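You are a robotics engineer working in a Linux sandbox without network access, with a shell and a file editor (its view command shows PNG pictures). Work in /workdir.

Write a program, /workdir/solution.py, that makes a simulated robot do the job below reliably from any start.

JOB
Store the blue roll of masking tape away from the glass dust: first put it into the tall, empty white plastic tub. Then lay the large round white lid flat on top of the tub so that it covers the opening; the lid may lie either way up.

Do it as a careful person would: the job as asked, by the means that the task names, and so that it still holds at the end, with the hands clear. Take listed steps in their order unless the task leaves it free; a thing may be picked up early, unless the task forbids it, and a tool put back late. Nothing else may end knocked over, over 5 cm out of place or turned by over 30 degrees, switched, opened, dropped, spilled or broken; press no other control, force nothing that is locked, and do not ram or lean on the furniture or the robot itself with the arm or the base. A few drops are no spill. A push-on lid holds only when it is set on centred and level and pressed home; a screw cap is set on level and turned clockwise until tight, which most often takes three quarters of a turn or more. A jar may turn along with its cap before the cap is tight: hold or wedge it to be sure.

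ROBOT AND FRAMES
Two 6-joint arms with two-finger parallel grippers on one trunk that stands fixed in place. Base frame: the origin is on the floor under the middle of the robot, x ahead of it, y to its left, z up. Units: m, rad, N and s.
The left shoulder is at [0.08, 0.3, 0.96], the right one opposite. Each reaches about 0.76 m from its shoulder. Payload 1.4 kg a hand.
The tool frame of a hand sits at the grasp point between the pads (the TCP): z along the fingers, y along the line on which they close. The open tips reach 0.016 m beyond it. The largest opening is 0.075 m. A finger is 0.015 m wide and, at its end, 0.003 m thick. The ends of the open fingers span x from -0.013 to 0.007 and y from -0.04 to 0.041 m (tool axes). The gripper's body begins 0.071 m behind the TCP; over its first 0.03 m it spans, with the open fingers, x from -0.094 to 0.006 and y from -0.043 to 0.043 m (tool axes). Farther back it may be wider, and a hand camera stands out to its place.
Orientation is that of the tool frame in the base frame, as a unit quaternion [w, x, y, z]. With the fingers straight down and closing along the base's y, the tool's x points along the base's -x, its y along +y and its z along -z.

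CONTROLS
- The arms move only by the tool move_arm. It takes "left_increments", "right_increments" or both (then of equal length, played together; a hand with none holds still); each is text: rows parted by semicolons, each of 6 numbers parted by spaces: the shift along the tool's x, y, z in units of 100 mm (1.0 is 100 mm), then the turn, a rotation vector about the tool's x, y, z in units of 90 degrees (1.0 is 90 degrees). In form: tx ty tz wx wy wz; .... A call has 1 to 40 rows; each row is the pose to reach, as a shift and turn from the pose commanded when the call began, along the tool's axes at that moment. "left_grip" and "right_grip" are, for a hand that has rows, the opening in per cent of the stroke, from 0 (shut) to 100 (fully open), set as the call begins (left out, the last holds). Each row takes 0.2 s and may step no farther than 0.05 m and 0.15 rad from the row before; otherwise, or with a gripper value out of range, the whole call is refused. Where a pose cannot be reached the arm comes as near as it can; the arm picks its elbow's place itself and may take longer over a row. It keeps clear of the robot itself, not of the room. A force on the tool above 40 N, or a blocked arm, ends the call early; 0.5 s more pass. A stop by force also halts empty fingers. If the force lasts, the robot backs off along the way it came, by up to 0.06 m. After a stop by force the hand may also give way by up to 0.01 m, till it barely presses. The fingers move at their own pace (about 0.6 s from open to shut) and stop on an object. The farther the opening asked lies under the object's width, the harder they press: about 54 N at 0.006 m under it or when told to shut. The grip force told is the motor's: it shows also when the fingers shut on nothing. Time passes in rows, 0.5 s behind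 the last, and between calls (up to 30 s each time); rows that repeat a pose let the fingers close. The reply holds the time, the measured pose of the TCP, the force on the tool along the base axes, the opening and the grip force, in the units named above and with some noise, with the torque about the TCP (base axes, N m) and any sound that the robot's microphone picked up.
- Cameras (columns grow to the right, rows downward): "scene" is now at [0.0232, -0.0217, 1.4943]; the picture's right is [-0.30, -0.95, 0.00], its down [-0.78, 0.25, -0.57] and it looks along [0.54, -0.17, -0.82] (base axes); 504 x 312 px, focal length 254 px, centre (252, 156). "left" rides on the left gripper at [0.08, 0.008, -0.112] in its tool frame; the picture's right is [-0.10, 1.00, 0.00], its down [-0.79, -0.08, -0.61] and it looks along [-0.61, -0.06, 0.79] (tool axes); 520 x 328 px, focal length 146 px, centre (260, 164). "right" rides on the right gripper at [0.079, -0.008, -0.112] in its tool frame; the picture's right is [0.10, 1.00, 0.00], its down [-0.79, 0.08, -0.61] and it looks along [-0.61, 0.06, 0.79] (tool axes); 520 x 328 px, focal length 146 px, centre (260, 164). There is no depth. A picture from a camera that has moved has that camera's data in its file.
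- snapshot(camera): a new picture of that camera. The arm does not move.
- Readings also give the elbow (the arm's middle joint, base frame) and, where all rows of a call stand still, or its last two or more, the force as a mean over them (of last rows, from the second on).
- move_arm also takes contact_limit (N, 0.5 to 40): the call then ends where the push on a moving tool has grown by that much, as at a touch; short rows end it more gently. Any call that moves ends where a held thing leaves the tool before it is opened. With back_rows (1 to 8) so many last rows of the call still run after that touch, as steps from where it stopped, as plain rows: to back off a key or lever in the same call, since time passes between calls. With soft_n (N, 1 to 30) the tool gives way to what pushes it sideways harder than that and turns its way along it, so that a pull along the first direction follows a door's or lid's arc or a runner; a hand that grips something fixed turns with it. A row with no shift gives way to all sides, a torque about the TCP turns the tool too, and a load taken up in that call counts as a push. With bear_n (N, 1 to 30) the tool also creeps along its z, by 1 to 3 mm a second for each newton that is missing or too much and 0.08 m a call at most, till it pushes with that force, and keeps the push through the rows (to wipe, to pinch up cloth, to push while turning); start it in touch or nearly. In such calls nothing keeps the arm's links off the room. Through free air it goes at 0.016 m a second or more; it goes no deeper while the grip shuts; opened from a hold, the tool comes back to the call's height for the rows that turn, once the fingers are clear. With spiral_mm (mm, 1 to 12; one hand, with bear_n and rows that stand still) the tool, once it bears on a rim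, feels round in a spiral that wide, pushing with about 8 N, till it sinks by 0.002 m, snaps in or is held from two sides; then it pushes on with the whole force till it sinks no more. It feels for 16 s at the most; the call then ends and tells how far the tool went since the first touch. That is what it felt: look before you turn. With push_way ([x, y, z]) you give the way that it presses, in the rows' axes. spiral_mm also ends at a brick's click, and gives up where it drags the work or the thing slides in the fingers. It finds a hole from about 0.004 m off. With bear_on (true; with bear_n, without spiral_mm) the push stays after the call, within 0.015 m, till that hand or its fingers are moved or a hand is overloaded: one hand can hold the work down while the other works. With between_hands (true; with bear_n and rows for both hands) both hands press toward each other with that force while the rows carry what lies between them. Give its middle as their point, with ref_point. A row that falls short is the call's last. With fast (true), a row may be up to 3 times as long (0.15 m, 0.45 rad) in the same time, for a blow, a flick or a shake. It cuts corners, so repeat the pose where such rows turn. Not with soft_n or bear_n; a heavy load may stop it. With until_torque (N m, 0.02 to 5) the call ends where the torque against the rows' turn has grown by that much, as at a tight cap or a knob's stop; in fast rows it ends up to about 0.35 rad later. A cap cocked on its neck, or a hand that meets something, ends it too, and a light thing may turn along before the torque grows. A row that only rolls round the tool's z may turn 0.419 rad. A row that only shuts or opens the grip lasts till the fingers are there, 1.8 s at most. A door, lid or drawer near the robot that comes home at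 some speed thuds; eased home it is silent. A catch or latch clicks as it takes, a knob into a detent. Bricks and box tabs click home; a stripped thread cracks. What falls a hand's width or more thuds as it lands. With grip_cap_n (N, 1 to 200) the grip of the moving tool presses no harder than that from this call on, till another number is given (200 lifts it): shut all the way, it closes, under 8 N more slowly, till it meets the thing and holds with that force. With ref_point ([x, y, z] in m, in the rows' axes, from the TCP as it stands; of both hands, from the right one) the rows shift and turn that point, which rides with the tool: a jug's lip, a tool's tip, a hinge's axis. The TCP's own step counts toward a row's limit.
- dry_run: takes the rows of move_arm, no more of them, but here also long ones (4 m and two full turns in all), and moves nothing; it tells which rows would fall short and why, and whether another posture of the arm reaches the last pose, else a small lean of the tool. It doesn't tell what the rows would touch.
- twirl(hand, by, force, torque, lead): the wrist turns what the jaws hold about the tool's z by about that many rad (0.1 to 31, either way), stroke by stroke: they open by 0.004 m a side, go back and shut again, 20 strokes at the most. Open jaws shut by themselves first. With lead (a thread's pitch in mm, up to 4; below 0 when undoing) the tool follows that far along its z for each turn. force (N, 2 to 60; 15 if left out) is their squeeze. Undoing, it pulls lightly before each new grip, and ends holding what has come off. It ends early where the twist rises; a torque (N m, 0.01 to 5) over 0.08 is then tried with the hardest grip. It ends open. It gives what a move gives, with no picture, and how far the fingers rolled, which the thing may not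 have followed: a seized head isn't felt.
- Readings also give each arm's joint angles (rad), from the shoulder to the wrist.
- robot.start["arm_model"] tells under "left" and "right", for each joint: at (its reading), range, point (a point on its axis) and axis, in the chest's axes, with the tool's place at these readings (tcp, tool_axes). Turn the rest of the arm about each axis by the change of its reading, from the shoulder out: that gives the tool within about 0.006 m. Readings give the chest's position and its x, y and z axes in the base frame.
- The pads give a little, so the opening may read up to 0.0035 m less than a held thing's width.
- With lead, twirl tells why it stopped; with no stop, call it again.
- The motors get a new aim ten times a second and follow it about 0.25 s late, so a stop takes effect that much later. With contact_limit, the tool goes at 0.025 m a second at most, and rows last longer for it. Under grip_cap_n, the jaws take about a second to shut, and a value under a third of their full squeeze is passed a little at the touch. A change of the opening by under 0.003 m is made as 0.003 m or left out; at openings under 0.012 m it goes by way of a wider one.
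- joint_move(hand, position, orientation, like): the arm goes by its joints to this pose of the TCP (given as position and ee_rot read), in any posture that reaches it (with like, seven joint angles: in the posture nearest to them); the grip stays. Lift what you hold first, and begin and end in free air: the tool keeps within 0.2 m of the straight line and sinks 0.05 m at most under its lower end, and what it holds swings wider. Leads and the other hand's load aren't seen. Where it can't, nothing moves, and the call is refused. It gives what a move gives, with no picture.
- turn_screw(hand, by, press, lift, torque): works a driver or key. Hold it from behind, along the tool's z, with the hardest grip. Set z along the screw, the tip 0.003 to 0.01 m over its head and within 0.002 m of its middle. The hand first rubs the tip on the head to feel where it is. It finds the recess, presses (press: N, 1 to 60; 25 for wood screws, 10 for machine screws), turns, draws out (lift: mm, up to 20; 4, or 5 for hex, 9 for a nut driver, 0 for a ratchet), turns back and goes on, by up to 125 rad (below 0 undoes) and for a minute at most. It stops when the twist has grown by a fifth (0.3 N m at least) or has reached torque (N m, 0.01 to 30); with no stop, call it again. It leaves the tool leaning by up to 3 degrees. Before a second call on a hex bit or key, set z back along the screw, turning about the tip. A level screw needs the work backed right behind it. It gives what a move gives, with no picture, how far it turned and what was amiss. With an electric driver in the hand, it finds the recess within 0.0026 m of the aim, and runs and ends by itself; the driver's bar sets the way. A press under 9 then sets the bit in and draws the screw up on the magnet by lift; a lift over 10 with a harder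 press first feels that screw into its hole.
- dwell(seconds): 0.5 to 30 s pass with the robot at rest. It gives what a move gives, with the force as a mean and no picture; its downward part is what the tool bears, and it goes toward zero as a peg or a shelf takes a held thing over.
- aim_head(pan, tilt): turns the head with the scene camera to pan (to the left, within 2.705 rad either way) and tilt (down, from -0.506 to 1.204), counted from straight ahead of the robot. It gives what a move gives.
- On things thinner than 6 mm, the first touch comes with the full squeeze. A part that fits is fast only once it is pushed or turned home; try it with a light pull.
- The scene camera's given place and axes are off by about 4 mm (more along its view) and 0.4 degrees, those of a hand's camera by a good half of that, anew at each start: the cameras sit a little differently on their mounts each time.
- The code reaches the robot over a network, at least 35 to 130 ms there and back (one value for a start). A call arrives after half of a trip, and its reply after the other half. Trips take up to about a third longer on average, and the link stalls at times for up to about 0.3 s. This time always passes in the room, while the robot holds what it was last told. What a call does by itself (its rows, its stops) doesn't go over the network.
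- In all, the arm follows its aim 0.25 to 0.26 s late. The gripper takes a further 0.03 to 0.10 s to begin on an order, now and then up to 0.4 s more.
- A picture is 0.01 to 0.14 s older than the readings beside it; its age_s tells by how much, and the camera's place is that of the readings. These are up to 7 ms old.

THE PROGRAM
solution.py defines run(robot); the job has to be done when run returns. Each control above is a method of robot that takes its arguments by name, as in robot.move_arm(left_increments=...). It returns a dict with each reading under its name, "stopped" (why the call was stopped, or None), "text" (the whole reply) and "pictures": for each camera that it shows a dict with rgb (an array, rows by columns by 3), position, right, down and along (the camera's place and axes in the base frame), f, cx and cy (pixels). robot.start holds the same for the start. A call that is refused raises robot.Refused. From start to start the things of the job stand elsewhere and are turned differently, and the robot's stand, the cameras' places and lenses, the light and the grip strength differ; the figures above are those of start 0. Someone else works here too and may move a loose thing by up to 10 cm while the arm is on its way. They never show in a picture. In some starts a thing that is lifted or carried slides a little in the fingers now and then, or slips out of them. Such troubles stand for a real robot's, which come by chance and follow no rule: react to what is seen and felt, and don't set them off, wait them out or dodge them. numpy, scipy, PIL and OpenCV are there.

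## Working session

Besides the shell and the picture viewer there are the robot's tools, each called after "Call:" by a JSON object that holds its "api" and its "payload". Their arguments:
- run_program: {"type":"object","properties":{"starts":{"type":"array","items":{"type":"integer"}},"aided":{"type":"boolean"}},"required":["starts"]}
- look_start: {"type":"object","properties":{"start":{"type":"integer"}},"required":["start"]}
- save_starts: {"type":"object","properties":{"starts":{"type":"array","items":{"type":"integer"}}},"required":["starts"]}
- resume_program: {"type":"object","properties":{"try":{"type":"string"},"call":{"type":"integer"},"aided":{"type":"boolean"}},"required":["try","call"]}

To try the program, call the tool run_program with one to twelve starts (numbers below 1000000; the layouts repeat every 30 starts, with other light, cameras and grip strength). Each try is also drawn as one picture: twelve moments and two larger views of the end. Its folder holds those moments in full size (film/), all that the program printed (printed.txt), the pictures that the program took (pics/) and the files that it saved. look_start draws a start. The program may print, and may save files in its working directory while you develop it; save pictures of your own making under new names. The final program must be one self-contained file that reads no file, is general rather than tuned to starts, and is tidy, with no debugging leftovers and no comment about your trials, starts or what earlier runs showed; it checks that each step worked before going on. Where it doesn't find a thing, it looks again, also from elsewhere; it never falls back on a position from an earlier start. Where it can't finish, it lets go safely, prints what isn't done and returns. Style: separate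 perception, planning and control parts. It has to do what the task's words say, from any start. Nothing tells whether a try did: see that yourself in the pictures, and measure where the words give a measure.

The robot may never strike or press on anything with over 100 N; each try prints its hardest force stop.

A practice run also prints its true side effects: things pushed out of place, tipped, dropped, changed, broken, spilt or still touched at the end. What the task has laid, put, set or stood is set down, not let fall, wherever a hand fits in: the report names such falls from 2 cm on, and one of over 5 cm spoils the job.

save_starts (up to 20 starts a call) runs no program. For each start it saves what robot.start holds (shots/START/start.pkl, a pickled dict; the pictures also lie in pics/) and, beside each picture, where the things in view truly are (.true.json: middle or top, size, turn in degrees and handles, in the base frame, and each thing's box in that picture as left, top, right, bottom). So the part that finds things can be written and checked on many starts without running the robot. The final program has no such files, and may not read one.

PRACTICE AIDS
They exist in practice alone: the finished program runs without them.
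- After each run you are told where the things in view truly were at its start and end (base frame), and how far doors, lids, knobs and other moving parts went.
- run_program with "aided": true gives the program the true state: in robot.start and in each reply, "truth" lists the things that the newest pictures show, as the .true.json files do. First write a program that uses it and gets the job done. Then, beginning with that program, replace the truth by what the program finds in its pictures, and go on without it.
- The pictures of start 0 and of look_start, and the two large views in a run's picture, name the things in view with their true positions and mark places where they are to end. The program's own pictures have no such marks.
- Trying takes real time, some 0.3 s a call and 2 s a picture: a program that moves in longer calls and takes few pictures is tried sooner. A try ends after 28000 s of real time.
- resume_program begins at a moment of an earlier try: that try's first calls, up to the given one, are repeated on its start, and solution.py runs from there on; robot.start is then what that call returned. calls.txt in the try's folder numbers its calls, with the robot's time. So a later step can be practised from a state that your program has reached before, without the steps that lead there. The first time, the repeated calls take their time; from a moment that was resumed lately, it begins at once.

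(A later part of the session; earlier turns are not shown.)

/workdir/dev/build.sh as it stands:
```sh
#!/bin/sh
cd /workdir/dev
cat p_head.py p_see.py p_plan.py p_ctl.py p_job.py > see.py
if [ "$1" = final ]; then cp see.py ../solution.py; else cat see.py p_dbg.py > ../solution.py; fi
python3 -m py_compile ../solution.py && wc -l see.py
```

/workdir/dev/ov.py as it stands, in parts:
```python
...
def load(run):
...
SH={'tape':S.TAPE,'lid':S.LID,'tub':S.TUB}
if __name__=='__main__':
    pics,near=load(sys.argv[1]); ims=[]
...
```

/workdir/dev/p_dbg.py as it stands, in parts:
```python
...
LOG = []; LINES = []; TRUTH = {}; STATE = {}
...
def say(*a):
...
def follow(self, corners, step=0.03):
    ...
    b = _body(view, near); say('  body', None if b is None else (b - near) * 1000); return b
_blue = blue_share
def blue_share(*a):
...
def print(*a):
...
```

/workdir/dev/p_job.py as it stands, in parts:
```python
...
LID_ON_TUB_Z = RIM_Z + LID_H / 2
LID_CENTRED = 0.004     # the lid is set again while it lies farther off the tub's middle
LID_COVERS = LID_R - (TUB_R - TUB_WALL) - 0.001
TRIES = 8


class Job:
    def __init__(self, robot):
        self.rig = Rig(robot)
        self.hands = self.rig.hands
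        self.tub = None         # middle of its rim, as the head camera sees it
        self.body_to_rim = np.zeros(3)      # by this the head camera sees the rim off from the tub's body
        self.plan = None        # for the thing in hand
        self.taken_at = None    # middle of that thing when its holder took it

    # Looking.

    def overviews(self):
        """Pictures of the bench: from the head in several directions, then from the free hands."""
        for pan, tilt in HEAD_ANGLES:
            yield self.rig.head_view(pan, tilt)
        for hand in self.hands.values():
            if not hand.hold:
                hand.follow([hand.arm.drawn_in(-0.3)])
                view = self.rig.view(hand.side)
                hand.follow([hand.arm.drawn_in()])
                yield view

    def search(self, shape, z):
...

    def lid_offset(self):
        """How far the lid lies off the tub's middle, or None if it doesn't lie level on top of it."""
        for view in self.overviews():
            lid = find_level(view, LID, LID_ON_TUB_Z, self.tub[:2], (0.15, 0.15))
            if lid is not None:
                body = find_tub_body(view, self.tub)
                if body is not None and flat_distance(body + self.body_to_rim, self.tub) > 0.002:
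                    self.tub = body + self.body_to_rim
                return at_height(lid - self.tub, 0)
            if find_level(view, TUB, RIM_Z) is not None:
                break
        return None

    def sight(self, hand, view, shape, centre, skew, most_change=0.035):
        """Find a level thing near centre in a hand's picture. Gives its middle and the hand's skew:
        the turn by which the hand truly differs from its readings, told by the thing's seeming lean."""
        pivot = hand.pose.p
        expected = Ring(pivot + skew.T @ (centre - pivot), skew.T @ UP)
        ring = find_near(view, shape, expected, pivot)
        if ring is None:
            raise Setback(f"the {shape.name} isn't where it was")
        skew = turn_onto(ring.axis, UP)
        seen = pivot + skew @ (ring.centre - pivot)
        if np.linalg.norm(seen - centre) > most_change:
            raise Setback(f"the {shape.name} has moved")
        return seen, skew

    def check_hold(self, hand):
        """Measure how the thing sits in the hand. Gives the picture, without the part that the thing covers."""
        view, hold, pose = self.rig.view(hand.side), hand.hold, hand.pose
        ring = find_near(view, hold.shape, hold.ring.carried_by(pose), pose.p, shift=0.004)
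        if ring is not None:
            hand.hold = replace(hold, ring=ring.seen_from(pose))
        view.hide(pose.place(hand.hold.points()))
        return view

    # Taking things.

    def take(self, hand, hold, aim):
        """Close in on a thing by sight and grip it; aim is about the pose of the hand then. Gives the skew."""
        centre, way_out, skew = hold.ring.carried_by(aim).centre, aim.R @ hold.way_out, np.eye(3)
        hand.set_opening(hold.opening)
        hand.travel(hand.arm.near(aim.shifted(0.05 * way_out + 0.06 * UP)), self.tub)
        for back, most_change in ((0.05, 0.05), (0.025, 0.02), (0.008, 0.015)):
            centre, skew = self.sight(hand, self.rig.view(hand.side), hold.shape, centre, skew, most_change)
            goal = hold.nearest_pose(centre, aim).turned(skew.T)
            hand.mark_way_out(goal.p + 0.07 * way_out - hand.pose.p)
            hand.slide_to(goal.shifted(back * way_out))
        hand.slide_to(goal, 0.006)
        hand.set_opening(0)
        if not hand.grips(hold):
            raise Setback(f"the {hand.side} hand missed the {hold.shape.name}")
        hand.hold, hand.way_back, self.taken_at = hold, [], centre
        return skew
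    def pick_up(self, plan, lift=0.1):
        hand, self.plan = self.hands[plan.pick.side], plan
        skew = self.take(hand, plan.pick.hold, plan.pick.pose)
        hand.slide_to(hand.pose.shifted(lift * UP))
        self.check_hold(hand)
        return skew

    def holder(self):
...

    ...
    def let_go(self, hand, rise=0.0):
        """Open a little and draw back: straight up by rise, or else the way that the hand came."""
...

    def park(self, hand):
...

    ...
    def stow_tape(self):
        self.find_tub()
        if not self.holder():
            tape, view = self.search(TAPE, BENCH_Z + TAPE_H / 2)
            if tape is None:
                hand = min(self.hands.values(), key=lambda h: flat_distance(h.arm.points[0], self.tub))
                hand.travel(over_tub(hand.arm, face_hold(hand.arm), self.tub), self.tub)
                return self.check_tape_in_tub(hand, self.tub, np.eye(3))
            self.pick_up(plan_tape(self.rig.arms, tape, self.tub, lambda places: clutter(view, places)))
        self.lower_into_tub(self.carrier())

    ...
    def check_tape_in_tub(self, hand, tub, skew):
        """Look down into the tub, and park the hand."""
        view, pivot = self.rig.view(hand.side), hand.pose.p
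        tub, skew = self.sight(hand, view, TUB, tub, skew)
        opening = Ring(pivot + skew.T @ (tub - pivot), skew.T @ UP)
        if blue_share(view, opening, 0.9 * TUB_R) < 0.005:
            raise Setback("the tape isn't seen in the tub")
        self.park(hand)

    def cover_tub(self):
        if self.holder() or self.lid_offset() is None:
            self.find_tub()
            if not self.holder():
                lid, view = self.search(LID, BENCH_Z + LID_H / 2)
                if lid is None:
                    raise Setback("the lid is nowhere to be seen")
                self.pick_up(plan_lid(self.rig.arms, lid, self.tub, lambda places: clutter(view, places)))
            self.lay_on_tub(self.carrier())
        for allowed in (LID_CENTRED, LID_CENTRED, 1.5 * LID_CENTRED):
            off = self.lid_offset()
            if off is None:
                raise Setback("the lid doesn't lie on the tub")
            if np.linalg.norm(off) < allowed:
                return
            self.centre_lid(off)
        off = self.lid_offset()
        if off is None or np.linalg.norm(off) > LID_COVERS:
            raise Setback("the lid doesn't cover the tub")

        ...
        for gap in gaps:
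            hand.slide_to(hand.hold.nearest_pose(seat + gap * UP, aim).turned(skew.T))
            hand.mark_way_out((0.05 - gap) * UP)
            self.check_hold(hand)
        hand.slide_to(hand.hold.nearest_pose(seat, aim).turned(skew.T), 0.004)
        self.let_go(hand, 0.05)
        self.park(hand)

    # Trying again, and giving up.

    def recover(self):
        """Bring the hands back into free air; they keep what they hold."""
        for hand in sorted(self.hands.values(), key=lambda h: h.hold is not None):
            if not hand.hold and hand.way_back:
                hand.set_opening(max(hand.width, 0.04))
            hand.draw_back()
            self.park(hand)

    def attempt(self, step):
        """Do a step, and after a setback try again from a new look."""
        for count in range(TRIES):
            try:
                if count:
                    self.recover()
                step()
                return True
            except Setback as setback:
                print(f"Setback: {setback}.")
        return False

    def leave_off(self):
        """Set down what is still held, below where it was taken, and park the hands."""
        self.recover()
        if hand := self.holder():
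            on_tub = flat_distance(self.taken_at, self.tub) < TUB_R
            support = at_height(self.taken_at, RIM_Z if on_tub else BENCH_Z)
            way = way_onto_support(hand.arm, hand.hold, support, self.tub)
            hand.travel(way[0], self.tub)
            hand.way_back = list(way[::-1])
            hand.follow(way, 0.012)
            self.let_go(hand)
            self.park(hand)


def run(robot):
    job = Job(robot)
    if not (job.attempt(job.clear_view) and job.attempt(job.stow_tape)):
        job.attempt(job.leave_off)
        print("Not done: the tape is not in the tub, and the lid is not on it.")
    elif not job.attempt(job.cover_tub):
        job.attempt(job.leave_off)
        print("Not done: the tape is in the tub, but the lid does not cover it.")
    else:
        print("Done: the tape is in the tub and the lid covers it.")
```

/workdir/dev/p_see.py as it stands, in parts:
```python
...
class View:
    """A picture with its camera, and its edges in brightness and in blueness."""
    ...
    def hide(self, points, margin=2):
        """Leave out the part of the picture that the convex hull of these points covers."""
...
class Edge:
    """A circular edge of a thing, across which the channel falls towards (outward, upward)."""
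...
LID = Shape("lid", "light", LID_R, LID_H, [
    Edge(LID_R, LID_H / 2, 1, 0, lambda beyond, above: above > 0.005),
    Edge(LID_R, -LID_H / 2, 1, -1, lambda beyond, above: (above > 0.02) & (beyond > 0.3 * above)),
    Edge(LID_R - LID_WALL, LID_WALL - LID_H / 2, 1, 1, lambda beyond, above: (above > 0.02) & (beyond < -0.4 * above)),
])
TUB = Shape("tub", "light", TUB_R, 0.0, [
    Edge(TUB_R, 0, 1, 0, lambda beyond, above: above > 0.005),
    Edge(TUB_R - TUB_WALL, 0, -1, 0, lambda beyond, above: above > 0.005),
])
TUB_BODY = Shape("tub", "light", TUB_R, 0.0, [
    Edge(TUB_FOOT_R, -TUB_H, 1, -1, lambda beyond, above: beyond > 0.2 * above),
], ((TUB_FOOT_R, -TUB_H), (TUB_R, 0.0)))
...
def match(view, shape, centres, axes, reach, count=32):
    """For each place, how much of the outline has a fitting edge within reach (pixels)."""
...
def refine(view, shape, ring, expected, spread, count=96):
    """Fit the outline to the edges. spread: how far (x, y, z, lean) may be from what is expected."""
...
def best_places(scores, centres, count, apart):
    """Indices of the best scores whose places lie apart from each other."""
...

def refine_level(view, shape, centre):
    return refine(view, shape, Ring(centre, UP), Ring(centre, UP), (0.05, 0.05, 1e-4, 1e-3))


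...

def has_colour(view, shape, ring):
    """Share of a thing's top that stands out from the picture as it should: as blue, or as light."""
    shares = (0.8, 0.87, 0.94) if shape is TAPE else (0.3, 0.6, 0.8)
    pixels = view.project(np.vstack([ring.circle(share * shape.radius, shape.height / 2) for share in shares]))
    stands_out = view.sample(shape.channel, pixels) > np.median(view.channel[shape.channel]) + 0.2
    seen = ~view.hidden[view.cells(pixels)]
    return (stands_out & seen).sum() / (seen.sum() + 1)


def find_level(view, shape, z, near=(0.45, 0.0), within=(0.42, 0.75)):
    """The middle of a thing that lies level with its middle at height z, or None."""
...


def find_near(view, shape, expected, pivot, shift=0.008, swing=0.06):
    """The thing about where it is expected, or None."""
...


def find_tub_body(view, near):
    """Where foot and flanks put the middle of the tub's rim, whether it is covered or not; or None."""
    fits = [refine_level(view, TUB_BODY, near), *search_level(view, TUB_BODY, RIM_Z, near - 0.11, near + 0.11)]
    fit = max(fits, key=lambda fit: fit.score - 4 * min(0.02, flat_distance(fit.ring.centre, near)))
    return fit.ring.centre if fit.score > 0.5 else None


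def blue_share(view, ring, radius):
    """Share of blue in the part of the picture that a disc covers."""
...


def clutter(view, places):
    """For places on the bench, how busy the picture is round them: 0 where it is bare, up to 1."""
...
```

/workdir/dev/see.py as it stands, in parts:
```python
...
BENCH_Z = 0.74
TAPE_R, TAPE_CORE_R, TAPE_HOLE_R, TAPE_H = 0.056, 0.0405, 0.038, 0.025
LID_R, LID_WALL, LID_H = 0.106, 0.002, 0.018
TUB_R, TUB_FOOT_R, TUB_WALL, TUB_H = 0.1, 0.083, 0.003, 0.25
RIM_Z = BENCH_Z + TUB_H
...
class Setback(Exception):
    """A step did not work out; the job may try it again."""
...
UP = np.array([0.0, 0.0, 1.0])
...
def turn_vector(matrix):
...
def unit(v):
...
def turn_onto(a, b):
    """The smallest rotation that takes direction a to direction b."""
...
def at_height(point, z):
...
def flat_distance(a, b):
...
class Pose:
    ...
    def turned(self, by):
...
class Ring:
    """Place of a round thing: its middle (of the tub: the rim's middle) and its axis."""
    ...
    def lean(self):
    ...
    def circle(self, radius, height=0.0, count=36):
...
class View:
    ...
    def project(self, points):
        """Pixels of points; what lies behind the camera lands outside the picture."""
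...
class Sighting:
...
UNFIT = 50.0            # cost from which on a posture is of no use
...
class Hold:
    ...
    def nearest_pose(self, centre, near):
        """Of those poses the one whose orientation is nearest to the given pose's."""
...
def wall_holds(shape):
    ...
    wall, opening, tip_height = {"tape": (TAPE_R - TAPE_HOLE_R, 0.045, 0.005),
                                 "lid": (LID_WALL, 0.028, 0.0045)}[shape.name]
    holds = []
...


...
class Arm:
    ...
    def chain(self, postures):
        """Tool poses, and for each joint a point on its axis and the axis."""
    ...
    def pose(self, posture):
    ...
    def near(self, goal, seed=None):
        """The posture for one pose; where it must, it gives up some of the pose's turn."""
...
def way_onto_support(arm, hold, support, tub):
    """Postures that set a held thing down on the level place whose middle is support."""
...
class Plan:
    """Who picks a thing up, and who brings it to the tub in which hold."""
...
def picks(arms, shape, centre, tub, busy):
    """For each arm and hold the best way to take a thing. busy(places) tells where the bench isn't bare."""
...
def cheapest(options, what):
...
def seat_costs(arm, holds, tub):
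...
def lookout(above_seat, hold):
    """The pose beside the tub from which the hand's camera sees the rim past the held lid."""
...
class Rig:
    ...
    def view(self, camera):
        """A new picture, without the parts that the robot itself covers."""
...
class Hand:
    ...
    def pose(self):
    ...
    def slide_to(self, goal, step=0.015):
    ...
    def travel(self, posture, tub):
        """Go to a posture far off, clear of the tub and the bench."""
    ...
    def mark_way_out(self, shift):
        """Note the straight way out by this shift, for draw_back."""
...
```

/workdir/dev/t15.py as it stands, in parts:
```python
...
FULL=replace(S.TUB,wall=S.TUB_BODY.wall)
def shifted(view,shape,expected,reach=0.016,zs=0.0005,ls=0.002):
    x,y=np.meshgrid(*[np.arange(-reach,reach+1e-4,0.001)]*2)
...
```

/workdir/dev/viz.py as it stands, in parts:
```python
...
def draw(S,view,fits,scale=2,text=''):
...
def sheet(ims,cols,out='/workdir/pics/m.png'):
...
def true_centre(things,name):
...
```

```bash
cd /workdir/dev && python3 - <<'E'
import json
for t in json.load(open('/workdir/shots/0/pics/000_scene.true.json'))[:40] if isinstance(json.load(open('/workdir/shots/0/pics/000_scene.true.json')),list) else json.load(open('/workdir/shots/0/pics/000_scene.true.json'))['things']:
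    if 'tub' in t['name'] or 'tape' in t['name']: print(t)
E
cat > t16.py <<'E'
exec(open('t15.py').read().split('ims=[]')[0])
rows=[]
for run in sorted(glob.glob('/workdir/runs/0*')):
    try: pics,near=load(run.split('/')[-1])
    except Exception as e: continue
    for k,e in enumerate(near):
        if e['shape']=='tub' and k and near[k-1]['shape']=='lid' and near[k-1]['n']==e['n'] and e['agreement']>.6:
            skew=S.turn_onto(e['ring'][1],S.UP); tub=e['pivot']+skew@(e['ring'][0]-e['pivot'])
            p=pics[e['n']]; cam=np.array(p['pic']['position']); true=true_centre(p['truth'],'lid')-true_centre(p['truth'],'tub')
            a=skew@(near[k-1]['ring'][0]-cam); b=skew@(e['ring'][0]-cam)
            m=a-b; out=run.split('/')[-1].ljust(12)+' look dlen %.1f dz %.1f'%((np.hypot(*m[:2])-np.hypot(*true[:2]))*1000,(m[2]-true[2])*1000)
            l=near[k+1] if k+1<len(near) else None
            if l is None or l['shape']!='lid' or l['n']!=e['n']+1: continue
            p=pics[l['n']]; v=S.View(p['pic']); v.hidden=np.unpackbits(l['hidden'])[:v.hidden.size].reshape(v.hidden.shape)>0
            lid=S.Ring(*l['ring']); v.hide(np.vstack([lid.circle(S.LID_R,h) for h in(-.009,.009)]))
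            exp=S.Ring(l['pivot']+skew.T@(tub-l['pivot']),skew.T@S.UP)
            true=true_centre(p['truth'],'lid')-true_centre(p['truth'],'tub')
            f=shifted(v,S.TUB,exp); er=(skew@(lid.centre-f.ring.centre)-true)*1000
            u=S.unit(S.at_height(lid.centre-v.position,0)); w=np.cross(S.UP,u)*np.sign((lid.centre-l['pivot'])@np.cross(S.UP,u))
            rows.append([er@u,er@w,er[2]]); print(out,'| u,w,z',np.array(rows[-1]),'lidlean',np.degrees(S.turn_vector(S.turn_onto(skew@lid.axis,S.UP)))@np.array([u,w]).T)
rows=np.array(rows)[12:]; print(rows.mean(0),rows.std(0))
E
python3 t16.py
```

```text
{'name': 'masking tape', 'centre': [0.523, 0.12, 0.752], 'size': [0.112, 0.112, 0.025], 'yaw': -109.0, 'tilt': 0, 'foot_top_z': [0.74, 0.765], 'box': [151, 161, 187, 194]}
{'name': 'kiln wash tub', 'centre': [0.501, -0.37, 0.865], 'size': [0.2, 0.195, 0.25], 'yaw': 2.0, 'tilt': 0, 'foot_top_z': [0.74, 0.99], 'box': [281, 75, 345, 167]}
{'name': 'kiln wash tub lid', 'centre': [0.509, -0.092, 0.749], 'size': [0.212, 0.212, 0.018], 'yaw': -83.0, 'tilt': 0, 'foot_top_z': [0.74, 0.758], 'box': [200, 140, 261, 193]}
008_start0   look dlen -1.5 dz -2.7 | u,w,z [ 0.6 -0.8 -2.9] lidlean [-0.4 -0.6]
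008_start0   look dlen -1.1 dz -0.2 | u,w,z [-0.5 -1.7  0.3] lidlean [-0.3 -0.5]
008_start0   look dlen -1.6 dz -1.0 | u,w,z [-0.1 -1.8 -1.6] lidlean [-0.4  0.1]
008_start0   look dlen -0.8 dz -0.6 | u,w,z [-0.6 -1.1 -0.6] lidlean [-0.2 -0.4]
008_start0   look dlen -0.3 dz -0.7 | u,w,z [-0.  -0.9 -0.7] lidlean [-0.4  0.2]
008_start0   look dlen -0.8 dz -1.5 | u,w,z [ 0.2 -0.9 -1.3] lidlean [0.  0.3]
009_start0   look dlen -1.4 dz -1.0 | u,w,z [ 4.7  0.6 -3.3] lidlean [-0.6  0.1]
009_start0   look dlen 0.1 dz -1.6 | u,w,z [ 3.  -0.2 -1.1] lidlean [0.  0.7]
009_start0   look dlen -2.8 dz -3.5 | u,w,z [ 4.2 -1.  -4.2] lidlean [-0.4  0.8]
009_start0   look dlen -0.8 dz -2.2 | u,w,z [ 3.4  0.2 -2.4] lidlean [-0.5  0.6]
009_start0   look dlen -0.6 dz -1.2 | u,w,z [ 2.4 -0.8 -1.9] lidlean [0.2 1. ]
009_start0   look dlen -0.8 dz -2.6 | u,w,z [ 2.3 -1.4 -1.6] lidlean [-0.4  1.1]
009_start14  look dlen 4.0 dz -1.5 | u,w,z [ 4.2 -0.4 -3.8] lidlean [0.1 0.7]
010_start0   look dlen 0.2 dz -4.9 | u,w,z [ 4.3 -0.2 -3.1] lidlean [-0.9 -0.4]
010_start19  look dlen 1.6 dz 3.2 | u,w,z [-1.3  3.4  2.5] lidlean [0.1 0.4]
010_start2   look dlen -0.6 dz -3.6 | u,w,z [ 5.2 -2.4 -5.4] lidlean [-0.3 -0.3]
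010_start2   look dlen -0.6 dz -5.5 | u,w,z [ 0.4 -2.  -3.1] lidlean [ 0.3 -1.4]
010_start2   look dlen 0.0 dz -1.2 | u,w,z [ 4.7 -0.3 -2.3] lidlean [-0.2  0.3]
010_start3   look dlen 0.7 dz -3.0 | u,w,z [ 3.9  0.3 -3.1] lidlean [-0.3  0. ]
010_start7   look dlen -1.5 dz -0.7 | u,w,z [ 1.8 -0.3 -1. ] lidlean [-0.8  0.1]
011_start10  look dlen -1.0 dz 0.0 | u,w,z [-0.1 -0.   2.7] lidlean [-0.6 -0.2]
011_start12  look dlen -0.4 dz -1.1 | u,w,z [ 2.6 -1.4 -0.3] lidlean [-0.9 -0.2]
011_start13  look dlen 1.2 dz -1.8 | u,w,z [ 3.6  0.6 -1. ] lidlean [-0.6 -0.8]
011_start15  look dlen 0.6 dz -1.6 | u,w,z [ 4.8 -1.2 -1.9] lidlean [-0.7  1.6]
011_start6   look dlen -0.7 dz -3.0 | u,w,z [ 5.4  0.8 -3.9] lidlean [-0.1  1.3]
[ 3.  -0.3 -1.8] [2.1 1.4 2.3]
```

```bash
cd /workdir/dev && cat > t17.py <<'E'
exec(open('t15.py').read().split('ims=[]')[0])
cases=[]
for run in sorted(glob.glob('/workdir/runs/0*')):
    try: pics,near=load(run.split('/')[-1])
    except Exception as e: continue
    got=0
    for k,e in enumerate(near):
        if e['shape']=='tub' and k and near[k-1]['shape']=='lid' and near[k-1]['n']==e['n'] and e['agreement']>.6 and k+1<len(near) and near[k+1]['shape']=='lid' and near[k+1]['n']==e['n']+1 and got<2:
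            got+=1
            def V(e):
                v=S.View(pics[e['n']]['pic']); v.hidden=np.unpackbits(e['hidden'])[:v.hidden.size].reshape(v.hidden.shape)>0; return v
            l0,l1=near[k-1],near[k+1]; v=V(l1); lid=S.Ring(*l1['ring']); v.hide(np.vstack([lid.circle(S.LID_R,h) for h in(-.009,.009)]))
            cases.append((l0,V(l0),e,V(e),l1,V(l1),v,[true_centre(pics[x['n']]['truth'],'lid')-true_centre(pics[x['n']]['truth'],'tub') for x in (e,l1)]))
def re(v,sh,e):
    ex=S.Ring(*e['expected']); loose=2*e['shift']+e['swing']*np.linalg.norm(ex.centre-e['pivot'])
    return S.refine(v,sh,S.Ring(*e['ring']),ex,(loose,loose,loose,1.5*e['swing']))
def ev(L,T,tag):
    rows=[]
    for l0,v0,e,vt,l1,v1,v2,(t0,t1) in cases:
        a=re(v0,L,l0); b=re(vt,T,e); skew=S.turn_onto(b.ring.axis,S.UP); tub=e['pivot']+skew@(b.ring.centre-e['pivot'])
        m=skew@(a.ring.centre-b.ring.centre); lf=re(v1,L,l1); lid=lf.ring
        exp=S.Ring(l1['pivot']+skew.T@(tub-l1['pivot']),skew.T@S.UP); f=shifted(v2,T,exp); er=(skew@(lid.centre-f.ring.centre)-t1)*1000
        u=S.unit(S.at_height(lid.centre-v2.position,0)); w=np.cross(S.UP,u)*np.sign((lid.centre-l1['pivot'])@np.cross(S.UP,u))
        rows.append([(np.hypot(*m[:2])-np.hypot(*t0[:2]))*1000,(m[2]-t0[2])*1000,er@u,er@w,er[2],lf.agreement*100,b.agreement*100,f.agreement*100])
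    rows=np.array(rows); print(tag,rows.mean(0),rows.std(0)[:5])
def lidshape(top=0,bot=0,inn=0,innz=0):
    a,b,c=S.LID.edges; return replace(S.LID,edges=[replace(a,radius=a.radius+top),replace(b,radius=b.radius+bot),replace(c,radius=c.radius+inn,height=c.height+innz)])
def tubshape(o=0,i=0):
    a,b=S.TUB.edges; return replace(S.TUB,edges=[replace(a,radius=a.radius+o),replace(b,radius=b.radius+i)])
if __name__=='__main__':
    print(len(cases),'dlen dz | u w z | agreements')
    ev(S.LID,S.TUB,'base')
    for o,i in((.001,.001),(0,.001),(.001,.002),(-.001,0)): ev(S.LID,tubshape(o,i),'tub %s %s'%(o,i))
    for k in (dict(top=-.001),dict(bot=-.001),dict(inn=-.001),dict(inn=.001),dict(innz=.001),dict(innz=-.001),dict(top=-.001,bot=-.001,inn=-.001)): ev(lidshape(**k),S.TUB,str(k))
E
python3 t17.py
```

```text
16 dlen dz | u w z | agreements
base [-0.1 -1.9  3.2 -0.2 -2.  80.9 84.1 82.6] [1.5 1.9 2.  1.3 2.4]
tub 0.001 0.001 [ 0.8 -0.8  1.6 -0.2 -0.9 80.9 84.1 83.1] [1.5 1.9 1.9 1.2 2.4]
tub 0 0.001 [-0.5 -4.2  3.9 -0.2 -4.4 80.9 79.7 80.5] [2.7 4.6 2.5 1.4 4.7]
tub 0.001 0.002 [ 0.4 -3.1  2.2 -0.2 -3.3 80.9 79.5 80.2] [2.8 4.8 2.7 1.4 4.9]
tub -0.001 0 [-1.3 -5.4  5.6 -0.3 -5.6 80.9 80.  80.9] [2.5 4.5 2.5 1.4 4.7]
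{'top': -0.001} [-0.4 -2.3  3.3 -0.6 -2.3 73.9 84.1 82.6] [2.  1.9 2.4 1.5 2.3]
{'bot': -0.001} [-0.7 -1.   1.1 -0.4 -0.9 87.2 84.1 82.6] [0.8 1.9 1.8 1.3 2.3]
{'inn': -0.001} [-0.1 -1.7  3.1 -0.2 -1.8 83.5 84.1 82.6] [1.5 1.9 2.  1.3 2.4]
{'inn': 0.001} [-0.2 -2.1  3.5 -0.3 -2.2 77.9 84.1 82.6] [1.6 1.9 1.9 1.3 2.3]
{'innz': 0.001} [-0.1 -2.5  3.6 -0.3 -2.6 69.4 84.1 82.6] [1.6 1.9 1.9 1.4 2.3]
{'innz': -0.001} [-0.  -1.5  3.1 -0.1 -1.6 86.2 84.1 82.6] [1.5 2.  2.1 1.2 2.4]
{'top': -0.001, 'bot': -0.001, 'inn': -0.001} [-0.6 -1.3  1.9 -0.2 -1.5 81.4 84.1 82.6] [1.4 1.9 1.9 1.2 2.3]
```

```bash
cd /workdir/dev && cat > t18.py <<'E'
__name__='x'; exec(open('t17.py').read())
for bot,inn,innz in ((-.001,-.001,0),(-.001,0,-.001),(-.001,-.001,-.0005),(-.0015,-.001,-.0005),(-.002,-.001,0),(-.002,-.002,0),(-.002,-.002,-.0005),(-.003,-.002,-.0005)): ev(lidshape(bot=bot,inn=inn,innz=innz),S.TUB,str((bot,inn,innz)))
for o,i in((0,-.0005),(0,-.001),(.0005,0),(.0005,-.0005),(0,.0005)): ev(lidshape(bot=-.0015,inn=-.001,innz=-.0005),tubshape(o,i),'tub %s %s'%(o,i))
E
python3 t18.py
```

```text
(-0.001, -0.001, 0) [-0.7 -0.8  1.  -0.3 -0.7 89.7 84.1 82.6] [0.8 2.  1.9 1.3 2.3]
(-0.001, 0, -0.001) [-0.5 -0.7  1.  -0.3 -0.5 92.  84.1 82.6] [0.8 1.9 1.9 1.3 2.3]
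(-0.001, -0.001, -0.0005) [-0.6 -0.6  0.9 -0.3 -0.5 91.8 84.1 82.6] [0.8 2.  1.9 1.3 2.3]
(-0.0015, -0.001, -0.0005) [-0.8 -0.1 -0.2 -0.3  0.1 92.8 84.1 82.6] [0.7 1.9 1.8 1.3 2.2]
(-0.002, -0.001, 0) [-1.1  0.2 -1.5 -0.5  0.6 90.6 84.1 82.6] [1.1 1.9 1.8 1.5 2.2]
(-0.002, -0.002, 0) [-1.1  0.4 -1.5 -0.5  0.7 91.9 84.1 82.6] [1.1 1.9 1.7 1.4 2.2]
(-0.002, -0.002, -0.0005) [-1.   0.6 -1.6 -0.4  0.9 91.7 84.1 82.6] [1.1 2.  1.8 1.4 2.2]
(-0.003, -0.002, -0.0005) [-1.4  1.2 -4.  -0.5  2.2 87.  84.1 82.6] [2.  1.6 1.6 1.6 2.2]
tub 0 -0.0005 [-0.2  1.9 -1.1 -0.4  2.1 92.8 79.2 76. ] [2.2 3.5 2.6 1.4 3.4]
tub 0 -0.001 [ 0.2  4.  -2.  -0.3  4.2 92.8 73.7 68.2] [4.  5.4 3.9 1.9 5.3]
tub 0.0005 0 [ 0.2  2.5 -2.  -0.3  2.8 92.8 79.3 76.2] [2.2 3.3 2.5 1.4 3.3]
tub 0.0005 -0.0005 [ 0.7  4.6 -2.9 -0.4  4.8 92.8 74.  68.4] [4.1 5.2 3.8 1.9 5.2]
tub 0 0.0005 [-1.2 -1.6  0.3 -0.3 -1.3 92.8 84.6 85.2] [1.2 3.2 2.2 1.3 3.5]
```

```bash
cd /workdir/dev && python3 - <<'E'
s=open('p_head.py').read()
s=s.replace('LID_R, LID_WALL, LID_H = 0.106, 0.002, 0.018','LID_R, LID_FOOT_R, LID_WALL, LID_H = 0.106, 0.1045, 0.0015, 0.018')
s=s.replace('0.1, 0.083, 0.003, 0.25','0.1, 0.083, 0.0028, 0.25')
s=s.rstrip('\n')+'\n'
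open('p_head.py','w').write(s)

s=open('p_see.py').read()
s='\n\n'+s.lstrip('\n')
s=s.replace('''    Edge(LID_R, -LID_H / 2, 1, -1, lambda beyond, above: (above > 0.02) & (beyond > 0.3 * above)),
    Edge(LID_R - LID_WALL, LID_WALL - LID_H / 2, 1, 1, lambda beyond, above: (above > 0.02) & (beyond < -0.4 * above)),
''','''    Edge(LID_FOOT_R, -LID_H / 2, 1, -1, lambda beyond, above: (above > 0.02) & (beyond > 0.3 * above)),
    Edge(LID_FOOT_R - LID_WALL, LID_WALL - LID_H / 2, 1, 1,
         lambda beyond, above: (above > 0.02) & (beyond < -0.4 * above)),
''')
a=s.index('def refine_level'); b=s.index('def has_colour')
s=s[:a]+'''def refine_level(view, shape, ring, count=96):
    """Fit an outline that may be off sideways, but not in height or lean."""
    return refine(view, shape, ring, ring, (0.02, 0.02, 1e-4, 1e-3), count)


def search_level(view, shape, middle, within, step=0.008, count=24):
    """Sightings of a thing that lies in the plane of the ring middle, within these distances (x, y) of it."""
    x, y = np.meshgrid(*(np.arange(-reach, reach, step) for reach in within))
    centres = middle.centre + np.stack([x.ravel(), y.ravel()], axis=1) @ turn_onto(UP, middle.axis).T[:2]
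    scores = np.concatenate([match(view, shape, part, np.tile(middle.axis, (len(part), 1)), 3, count)
                             for part in np.array_split(centres, 1 + len(centres) // 3000)])
    return [refine_level(view, shape, Ring(centres[k], middle.axis), 4 * count)
            for k in best_places(scores, centres, 6, 2.5 * step)]


'''+s[b:]
a=s.index('def find_level'); b=s.index('def find_near')
s=s[:a]+'''def rate_level(view, shape, near, within):
    """How well the picture shows a thing lying level at the height of near (0 to 1), and its middle."""
    rated = [(fit.score * has_colour(view, shape, fit.ring), fit.ring.centre)
             for fit in search_level(view, shape, Ring(near, UP), within)]
    return max(rated, key=lambda pair: pair[0], default=(0.0, None))


def find_level(view, shape, z):
    """The middle of a thing that lies level within the arms' reach with its middle at height z, or None."""
    rating, centre = rate_level(view, shape, np.array([0.45, 0.0, z]), (0.42, 0.75))
    return centre if rating > 0.45 else None


def top_of_tub(view, tub):
    """What the tub's top shows, LID or the open TUB, and its middle; None and None if neither."""
    rated = [(*rate_level(view, shape, tub + shape.height / 2 * UP, (0.15, 0.15)), shape) for shape in (LID, TUB)]
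    rating, centre, shape = max(rated, key=lambda entry: entry[0])
    return (shape, centre) if rating > 0.55 else (None, None)


'''+s[b:]
s=s.replace('''    fits = [refine_level(view, TUB_BODY, near), *search_level(view, TUB_BODY, RIM_Z, near - 0.11, near + 0.11)]
''','''    fits = [refine_level(view, TUB_BODY, Ring(near, UP)), *search_level(view, TUB_BODY, Ring(near, UP), (0.11, 0.11))]
''')
s=s.replace('''def find_tub_body''','''def find_rim_arc(view, expected):
    """The tub's rim from the short arc of it that shows under the held lid, or None."""
    fits = [fit for fit in search_level(view, TUB, expected, (0.018, 0.018), 0.001, 64) if fit.in_view > 0.07]
    fit = max(fits, key=lambda fit: fit.agreement, default=None)
    return fit.ring if fit and fit.agreement > 0.5 else None


def find_tub_body''')
open('p_see.py','w').write(s)

s=open('p_plan.py').read()
s=s.replace('''"lid": (LID_WALL, 0.028, 0.0045)}''','''"lid": (0.002, 0.028, 0.0045)}''') if False else s
open('p_plan.py','w').write(s)
E
./build.sh; cat > t19.py <<'E'
import see as S,glob,sys
from ov import *
np.set_printoptions(precision=1,suppress=True,linewidth=200)
for run in sorted(glob.glob('/workdir/runs/0*')):
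    try: pics,near=load(run.split('/')[-1])
    except Exception as e: continue
    sc=[p for p in pics.values() if p['camera']=='scene']; out=run.split('/')[-1].ljust(12); tub=None
    for p in sc:
        v=S.View(p['pic']); c=true_centre(p['truth'],'tub'); l=true_centre(p['truth'],'lid')
        if c is None or l is None or min(p['readings'][h+'_position'][0] for h in('left','right'))>.17 or max(p['readings'][h+'_position'][0] for h in('left','right'))>.17: continue
        if l[2]<.76:
            if tub is None:
                tub=S.find_level(v,S.TUB,.99); t0=c
                out+=' lid %.2f tape %.2f open %.2f/%.2f'%(S.rate_level(v,S.LID,np.array([.45,0,.749]),(.42,.75))[0],S.rate_level(v,S.TAPE,np.array([.45,0,.7525]),(.42,.75))[0],S.rate_level(v,S.TUB,tub,(.15,.15))[0],S.rate_level(v,S.LID,tub+.009*S.UP,(.15,.15))[0])
        elif l[2]<1.001:
            r,m=S.rate_level(v,S.LID,tub+.009*S.UP,(.15,.15))
            out+=' | %.2f/%.2f %s'%(r,S.rate_level(v,S.TUB,tub,(.15,.15))[0],((m-tub)-(l-t0))[:2]*1000)
    print(out)
E
python3 t19.py; cat > t18.py <<'E'
__name__='x'; exec(open('t17.py').read())
ev(S.LID,S.TUB,'now')
E
python3 t18.py
```

```text
1232 see.py
008_start0   lid 0.90 tape 0.82 open 0.77/0.38
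009_start0   lid 0.91 tape 0.82 open 0.77/0.38 | 0.82/0.37 [ 0.6 -0.9] | 0.82/0.37 [ 0.6 -0.8] | 0.46/0.36 [3.1 1.3] | 0.79/0.34 [-4.6  0.3] | 0.80/0.32 [ 0.6 -0.8] | 0.82/0.39 [ 0.7 -0.9] | 0.81/0.38 [ 0.7 -0.8] | 0.48/0.39 [3.3 1.3] | 0.77/0.35 [-4.5 -0.1] | 0.80/0.38 [ 0.7 -1. ] | 0.80/0.38 [ 1.2 -0.4] | 0.79/0.38 [ 1.2 -0.4] | 0.46/0.40 [3.5 1.8] | 0.76/0.36 [-4.1  0.8] | 0.81/0.37 [ 1.1 -0.3] | 0.81/0.37 [ 0.8 -1.2] | 0.82/0.36 [ 0.8 -1.2] | 0.47/0.40 [3.3 1.3] | 0.79/0.35 [-4.4 -0.3] | 0.79/0.36 [ 0.7 -1.1] | 0.80/0.37 [ 1.1 -0.7] | 0.80/0.36 [ 1.  -0.6] | 0.45/0.38 [3.3 1.3] | 0.77/0.37 [-4.3  0. ] | 0.82/0.37 [ 0.9 -1. ] | 0.79/0.37 [ 1.3 -0.9]
009_start14  lid 0.84 tape 0.83 open 0.82/0.47 | 0.64/0.36 [ 3.7 -3.4]
009_start2   lid 0.85 tape 0.80 open 0.76/0.44
010_start0   lid 0.90 tape 0.83 open 0.75/0.32 | 0.77/0.36 [-0.2 -0.6]
010_start19  lid 0.91 tape 0.90 open 0.81/0.53 | 0.77/0.48 [ 2.  -0.3]
010_start2   lid 0.85 tape 0.81 open 0.76/0.43 | 0.71/0.41 [ 1.  -1.6] | 0.72/0.41 [ 1.1 -1.6] | 0.71/0.39 [ 2.  -0.9] | 0.71/0.39 [ 1.9 -0.9] | 0.69/0.40 [ 1.5 -0.9]
010_start21  lid 0.89 tape 0.53 open 0.77/0.48
010_start3   lid 0.84 tape 0.81 open 0.76/0.43 | 0.72/0.33 [ 2.4 -3.5]
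010_start7   lid 0.88 tape 0.91 open 0.68/0.40 | 0.71/0.37 [ 0.2 -1. ]
011_start1   lid 0.86 tape 0.85 open 0.71/0.46
011_start10  lid 0.83 tape 0.82 open 0.73/0.44 | 0.64/0.37 [ 3.5 -4.3] | 0.67/0.35 [ 3.2 -4.2]
011_start12  lid 0.84 tape 0.86 open 0.75/0.47 | 0.70/0.41 [ 1.4 -2. ] | 0.70/0.39 [ 1.8 -2.5]
011_start13  lid 0.86 tape 0.82 open 0.82/0.36 | 0.84/0.41 [ 0.2 -0.2] | 0.82/0.41 [ 0.3 -1. ] | 0.82/0.41 [ 0.7 -0.4]
011_start15  lid 0.83 tape 0.85 open 0.84/0.44 | 0.76/0.37 [ 1.6 -2.4] | 0.76/0.41 [ 1.7 -2. ] | 0.79/0.41 [ 1.  -1.8]
011_start21  lid 0.88 tape 0.53 open 0.78/0.46
011_start6   lid 0.92 tape 0.83 open 0.80/0.43 | 0.71/0.40 [ 1.6 -2.2] | 0.69/0.40 [ 1.  -2.6]
011_start9   lid 0.90 tape 0.87 open 0.83/0.45
now [-1.  -0.8 -0.  -0.3 -0.5 92.8 84.7 84.7] [0.8 2.3 1.9 1.3 2.6]
```

```bash
cd /workdir/dev && cat > t20.py <<'E'
import see as S,glob,sys
from ov import *
ims=[]
for run in ('011_start10','009_start14','011_start13'):
    pics,near=load(run); sc=[p for p in pics.values() if p['camera']=='scene']
    v0=S.View(sc[0]['pic']); tub=S.find_level(v0,S.TUB,.99); v=S.View(sc[-1]['pic']); r,m=S.rate_level(v,S.LID,tub+.009*S.UP,(.15,.15))
    for vv,sh,c in((v0,S.TUB,tub),(v,S.LID,m)):
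        im=draw(S,vv,[(sh,S.Sighting(S.Ring(c,S.UP),0,0))],5); px=(vv.project(tub[None])[0]*5).astype(int)
        ims.append(im[px[1]-170:px[1]+170,px[0]-220:px[0]+220])
sheet(ims[::2]+ims[1::2],3)
E
python3 t20.py
```

```text
(no output)
```

View /workdir/pics/m.png

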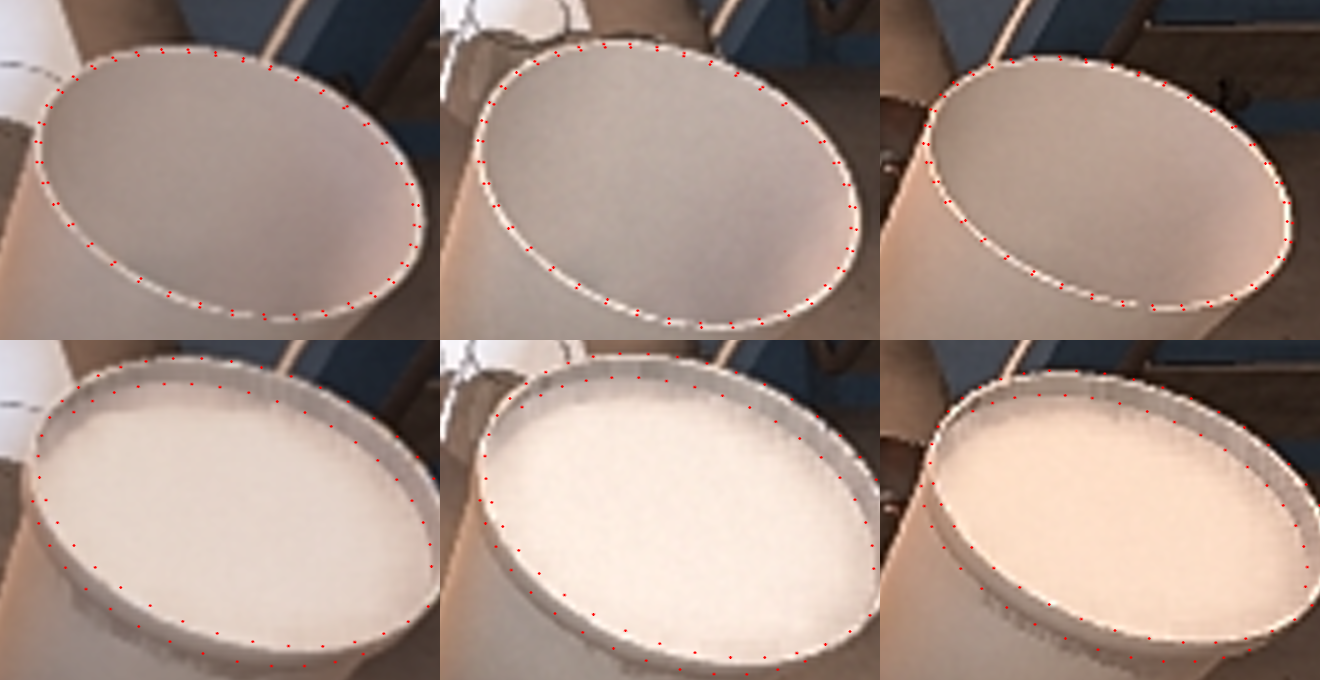

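```bash
cd /workdir/dev && python3 - <<'E'
s=open('p_see.py').read()
s=s.replace('''    rated = [(fit.score * has_colour(view, shape, fit.ring), fit.ring.centre)
             for fit in search_level(view, shape, Ring(near, UP), within)]
    return max(rated, key=lambda pair: pair[0], default=(0.0, None))
''','''    rated = [(fit.score * has_colour(view, shape, fit.ring), fit.ring)
             for fit in search_level(view, shape, Ring(near, UP), within)]
    rating, ring = max(rated, key=lambda pair: pair[0], default=(0.0, Ring(near, UP)))
    sight = refine(view, shape, ring, ring, (0.02, 0.02, 0.01, 1e-3)).ring.centre - view.position
    return rating, view.position + sight * (near[2] - view.position[2]) / sight[2]
''')
open('p_see.py','w').write(s)
E
./build.sh; python3 t19.py | grep -v 009_start0 | sed 's/lid.*open//'
```

```text
1234 see.py
008_start0    0.77/0.35
009_start14   0.82/0.47 | 0.64/0.35 [ 1.4 -0.8]
009_start2    0.76/0.43
010_start0    0.75/0.32 | 0.77/0.36 [ 0.7 -0.9]
010_start19   0.81/0.54 | 0.77/0.48 [ 2.4 -0.1]
010_start2    0.76/0.44 | 0.71/0.41 [ 1.3 -0.9] | 0.72/0.41 [ 1.3 -0.9] | 0.71/0.39 [ 2.1 -0.4] | 0.71/0.39 [ 2.1 -0.4] | 0.69/0.40 [ 1.7 -0.4]
010_start21   0.77/0.49
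010_start3    0.76/0.43 | 0.71/0.38 [ 1.1 -0.7]
010_start7    0.68/0.40 | 0.71/0.37 [ 0.7 -2.3]
011_start1    0.71/0.47
011_start10   0.73/0.43 | 0.63/0.37 [ 1.3 -0.9] | 0.68/0.35 [ 1.6 -0.8]
011_start12   0.75/0.47 | 0.70/0.41 [ 1.1 -0.7] | 0.70/0.40 [ 1.2 -1.2]
011_start13   0.82/0.36 | 0.84/0.41 [ 0.9 -0.5] | 0.82/0.41 [ 1.  -1.5] | 0.82/0.41 [ 1.5 -0.9]
011_start15   0.84/0.44 | 0.76/0.38 [ 1.5 -1.5] | 0.76/0.41 [ 1.3 -1.5] | 0.79/0.41 [ 0.9 -1.1]
011_start21   0.78/0.47
011_start6    0.80/0.42 | 0.71/0.39 [ 1.7 -1.4] | 0.69/0.40 [ 1.3 -1.7]
011_start9    0.83/0.45
```

```bash
cd /workdir/dev && python3 - <<'E'
s=open('p_see.py').read()
s=s.replace("if rating > 0.55 else (None, None)","if rating > 0.5 else (None, None)")
open('p_see.py','w').write(s)
s=open('p_job.py').read()
a=s.index('    def lid_offset'); b=s.index('    def sight')
s=s[:a]+'''    def lid_offset(self):
        """How far the lid lies off the tub's middle, or None if it doesn't lie level on top of it."""
        for view in self.overviews():
            shape, centre = top_of_tub(view, self.tub)
            if shape is TUB:
                break
            if shape is LID:
                body = find_tub_body(view, self.tub)
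                if body is not None and flat_distance(body + self.body_to_rim, self.tub) > 0.002:
                    self.tub = body + self.body_to_rim
                return at_height(centre - self.tub, 0)
        return None

'''+s[b:]
s=s.replace('''        expected = Ring(pivot + skew.T @ (centre - pivot), skew.T @ UP)
        ring = find_near(view, shape, expected, pivot)
''','''        ring = find_near(view, shape, seeming(centre, pivot, skew), pivot)
''')
s=s.replace('''        view, pivot = self.rig.view(hand.side), hand.pose.p
        tub, skew = self.sight(hand, view, TUB, tub, skew)
        opening = Ring(pivot + skew.T @ (tub - pivot), skew.T @ UP)
        if blue_share(view, opening, 0.9 * TUB_R) < 0.005:
''','''        view = self.rig.view(hand.side)
        tub, skew = self.sight(hand, view, TUB, tub, skew)
        if blue_share(view, seeming(tub, hand.pose.p, skew), 0.9 * TUB_R) < 0.005:
''')
s=s.replace('''

class Job:''','''

def seeming(centre, pivot, skew):
    """Where a level thing seems to be to the camera of a hand that is skewed about this pivot."""
    return Ring(pivot + skew.T @ (centre - pivot), skew.T @ UP)


class Job:''')
s=s.replace('''        self.taken_at = None    # middle of that thing when its holder took it
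''','''        self.taken_at = None    # middle of that thing when its holder took it
        self.stances = []       # where the hands have been sent to in this step
''')
s=s.replace('''    # Taking things.

''','''    # Taking things.

    def tried(self, places):
        """How often a hand has been sent near each place: a new try had better come from another side."""
        return sum(flat_distance(places, stance) < 0.06 for stance in self.stances)

    def hindrance(self, view):
        return lambda places: clutter(view, places) + self.tried(places)

''')
s=s.replace('''        hand, self.plan = self.hands[plan.pick.side], plan
''','''        hand, self.plan = self.hands[plan.pick.side], plan
        self.stances.append(plan.pick.pose.p)
''')
s=s.replace('lambda places: clutter(view, places)))','self.hindrance(view)))')
a=s.index('        for allowed in'); b=s.index('    # Trying again')
s=s[:a]+'''        for allowed in (LID_CENTRED, LID_CENTRED, LID_COVERS):
            off = self.lid_offset()
            if off is None:
                raise Setback("the lid doesn't lie on the tub")
            if np.linalg.norm(off) < allowed:
                return
            self.centre_lid(off)
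        raise Setback("the lid isn't seen to cover the tub")

    def lay_on_tub(self, hand):
        (costs,), (postures,) = seat_costs(hand.arm, [hand.hold], self.tub)
        if costs.min() >= UNFIT:
            raise Setback(f"the {hand.side} arm can't bring the lid to the tub")
        aims = hand.arm.chain(postures)[0]
        aim = aims[np.argmin(costs + self.tried(aims.p))]
        self.stances.append(aim.p)
        hand.travel(hand.arm.near(lookout(aim, hand.hold)), self.tub)
        self.seat_lid(hand, aim, *self.sight(hand, self.check_hold(hand), TUB, self.tub, np.eye(3)))

    def centre_lid(self, off):
        """Lift the lid from the tub a little and set it down anew."""
        lid = at_height(self.tub + off, LID_ON_TUB_Z)
        pick = cheapest(picks(self.rig.arms, LID, lid, self.tub, None), "the lid")
        skew = self.pick_up(Plan(pick, pick.side, pick.hold, pick.cost), lift=0.02)
        self.seat_lid(self.hands[pick.side], pick.pose, self.taken_at - off - LID_H / 2 * UP, skew)

    def seat_lid(self, hand, aim, tub, skew):
        """Hold the lid level over the tub, line it up with the rim that shows below it, and set it down."""
        def move_to(gap, step):
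            hand.slide_to(hand.hold.nearest_pose(tub + (LID_H / 2 + gap) * UP, aim).turned(skew.T), step)
            hand.mark_way_out((0.05 - gap) * UP)

        move_to(0.04, 0.015)
        view, pivot = self.check_hold(hand), hand.pose.p
        rim = find_rim_arc(view, seeming(tub, pivot, skew))
        if rim is None:
            raise Setback("the tub's rim isn't seen under the lid")
        tub = pivot + skew @ (rim.centre - pivot)
        move_to(0.01, 0.015)
        self.check_hold(hand)
        move_to(0.0, 0.004)
        self.let_go(hand)
        self.park(hand)

'''+s[b:]
a=s.index('    def attempt'); b=s.index('def run(')
s=s[:a]+'''    def put_down(self):
        """Set down what is still held, below where it was taken."""
        if hand := self.holder():
            on_tub = flat_distance(self.taken_at, self.tub) < TUB_R
            support = at_height(self.taken_at, RIM_Z if on_tub else BENCH_Z)
            way = way_onto_support(hand.arm, hand.hold, support, self.tub)
            hand.travel(way[0], self.tub)
            hand.way_back = list(way[::-1])
            hand.follow(way, 0.012)
            self.let_go(hand)
            self.park(hand)

    def attempt(self, step):
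        """Do a step, and after a setback try again from a new look; if that doesn't help, from a new grip."""
        self.stances, tries_in_hand = [], 0
        for count in range(TRIES):
            try:
                if count:
                    self.recover()
                tries_in_hand = tries_in_hand + 1 if self.holder() else 0
                if tries_in_hand > 2:
                    self.put_down()
                step()
                return True
            except Setback as setback:
                print(f"Setback: {setback}.")
        return False


'''+s[b:]
s=s.replace('job.attempt(job.leave_off)','job.attempt(job.put_down)')
s=s.replace('LID_CENTRED = 0.004 ','LID_CENTRED = 0.005 ')
s=s.replace('LID_COVERS = LID_R - (TUB_R - TUB_WALL) - 0.001','LID_COVERS = LID_FOOT_R - (TUB_R - TUB_WALL)')
s=s.replace('TRIES = 8','TRIES = 10')
open('p_job.py','w').write(s)

s=open('p_dbg.py').read()
s=s.replace('''_blue = blue_share''','''_top = top_of_tub
def top_of_tub(view, tub):
    r = _top(view, tub); say('  pic', STATE['n'], 'top', r[0] and r[0].name); return r
_arc = find_rim_arc
def find_rim_arc(view, expected):
    r = _arc(view, expected); f = r and refine_level(view, TUB, r, 256)
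    say('  pic', STATE['n'], 'arc', r and ((r.centre - expected.centre) * 1000), f and 'agr %.2f view %.2f' % (f.agreement, f.in_view))
    LOG.append(dict(kind='near', n=STATE['n'], shape='tub', hidden=np.packbits(view.hidden), expected=(expected.centre, expected.axis), pivot=expected.centre, shift=0, swing=0, ring=((r or expected).centre, (r or expected).axis), agreement=f.agreement if f else 0, in_view=f.in_view if f else 0))
    return r
_blue = blue_share''')
open('p_dbg.py','w').write(s)
E
./build.sh; sed -n '/^def run/,$p' p_job.py
```

```text
1258 see.py
def run(robot):
    job = Job(robot)
    if not (job.attempt(job.clear_view) and job.attempt(job.stow_tape)):
        job.attempt(job.put_down)
        print("Not done: the tape is not in the tub, and the lid is not on it.")
    elif not job.attempt(job.cover_tub):
        job.attempt(job.put_down)
        print("Not done: the tape is in the tub, but the lid does not cover it.")
    else:
        print("Done: the tape is in the tub and the lid covers it.")
```

```bash
cd /workdir/dev && python3 - <<'E'
s=open('p_job.py').read()
s=s.replace('job.attempt(job.put_down)','job.attempt(job.leave_off)')
s=s.replace('''    def attempt(self, step):''','''    def leave_off(self):
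        self.recover()
        self.put_down()

    def attempt(self, step):''')
open('p_job.py','w').write(s)
E
./build.sh
```

```text
1262 see.py
```

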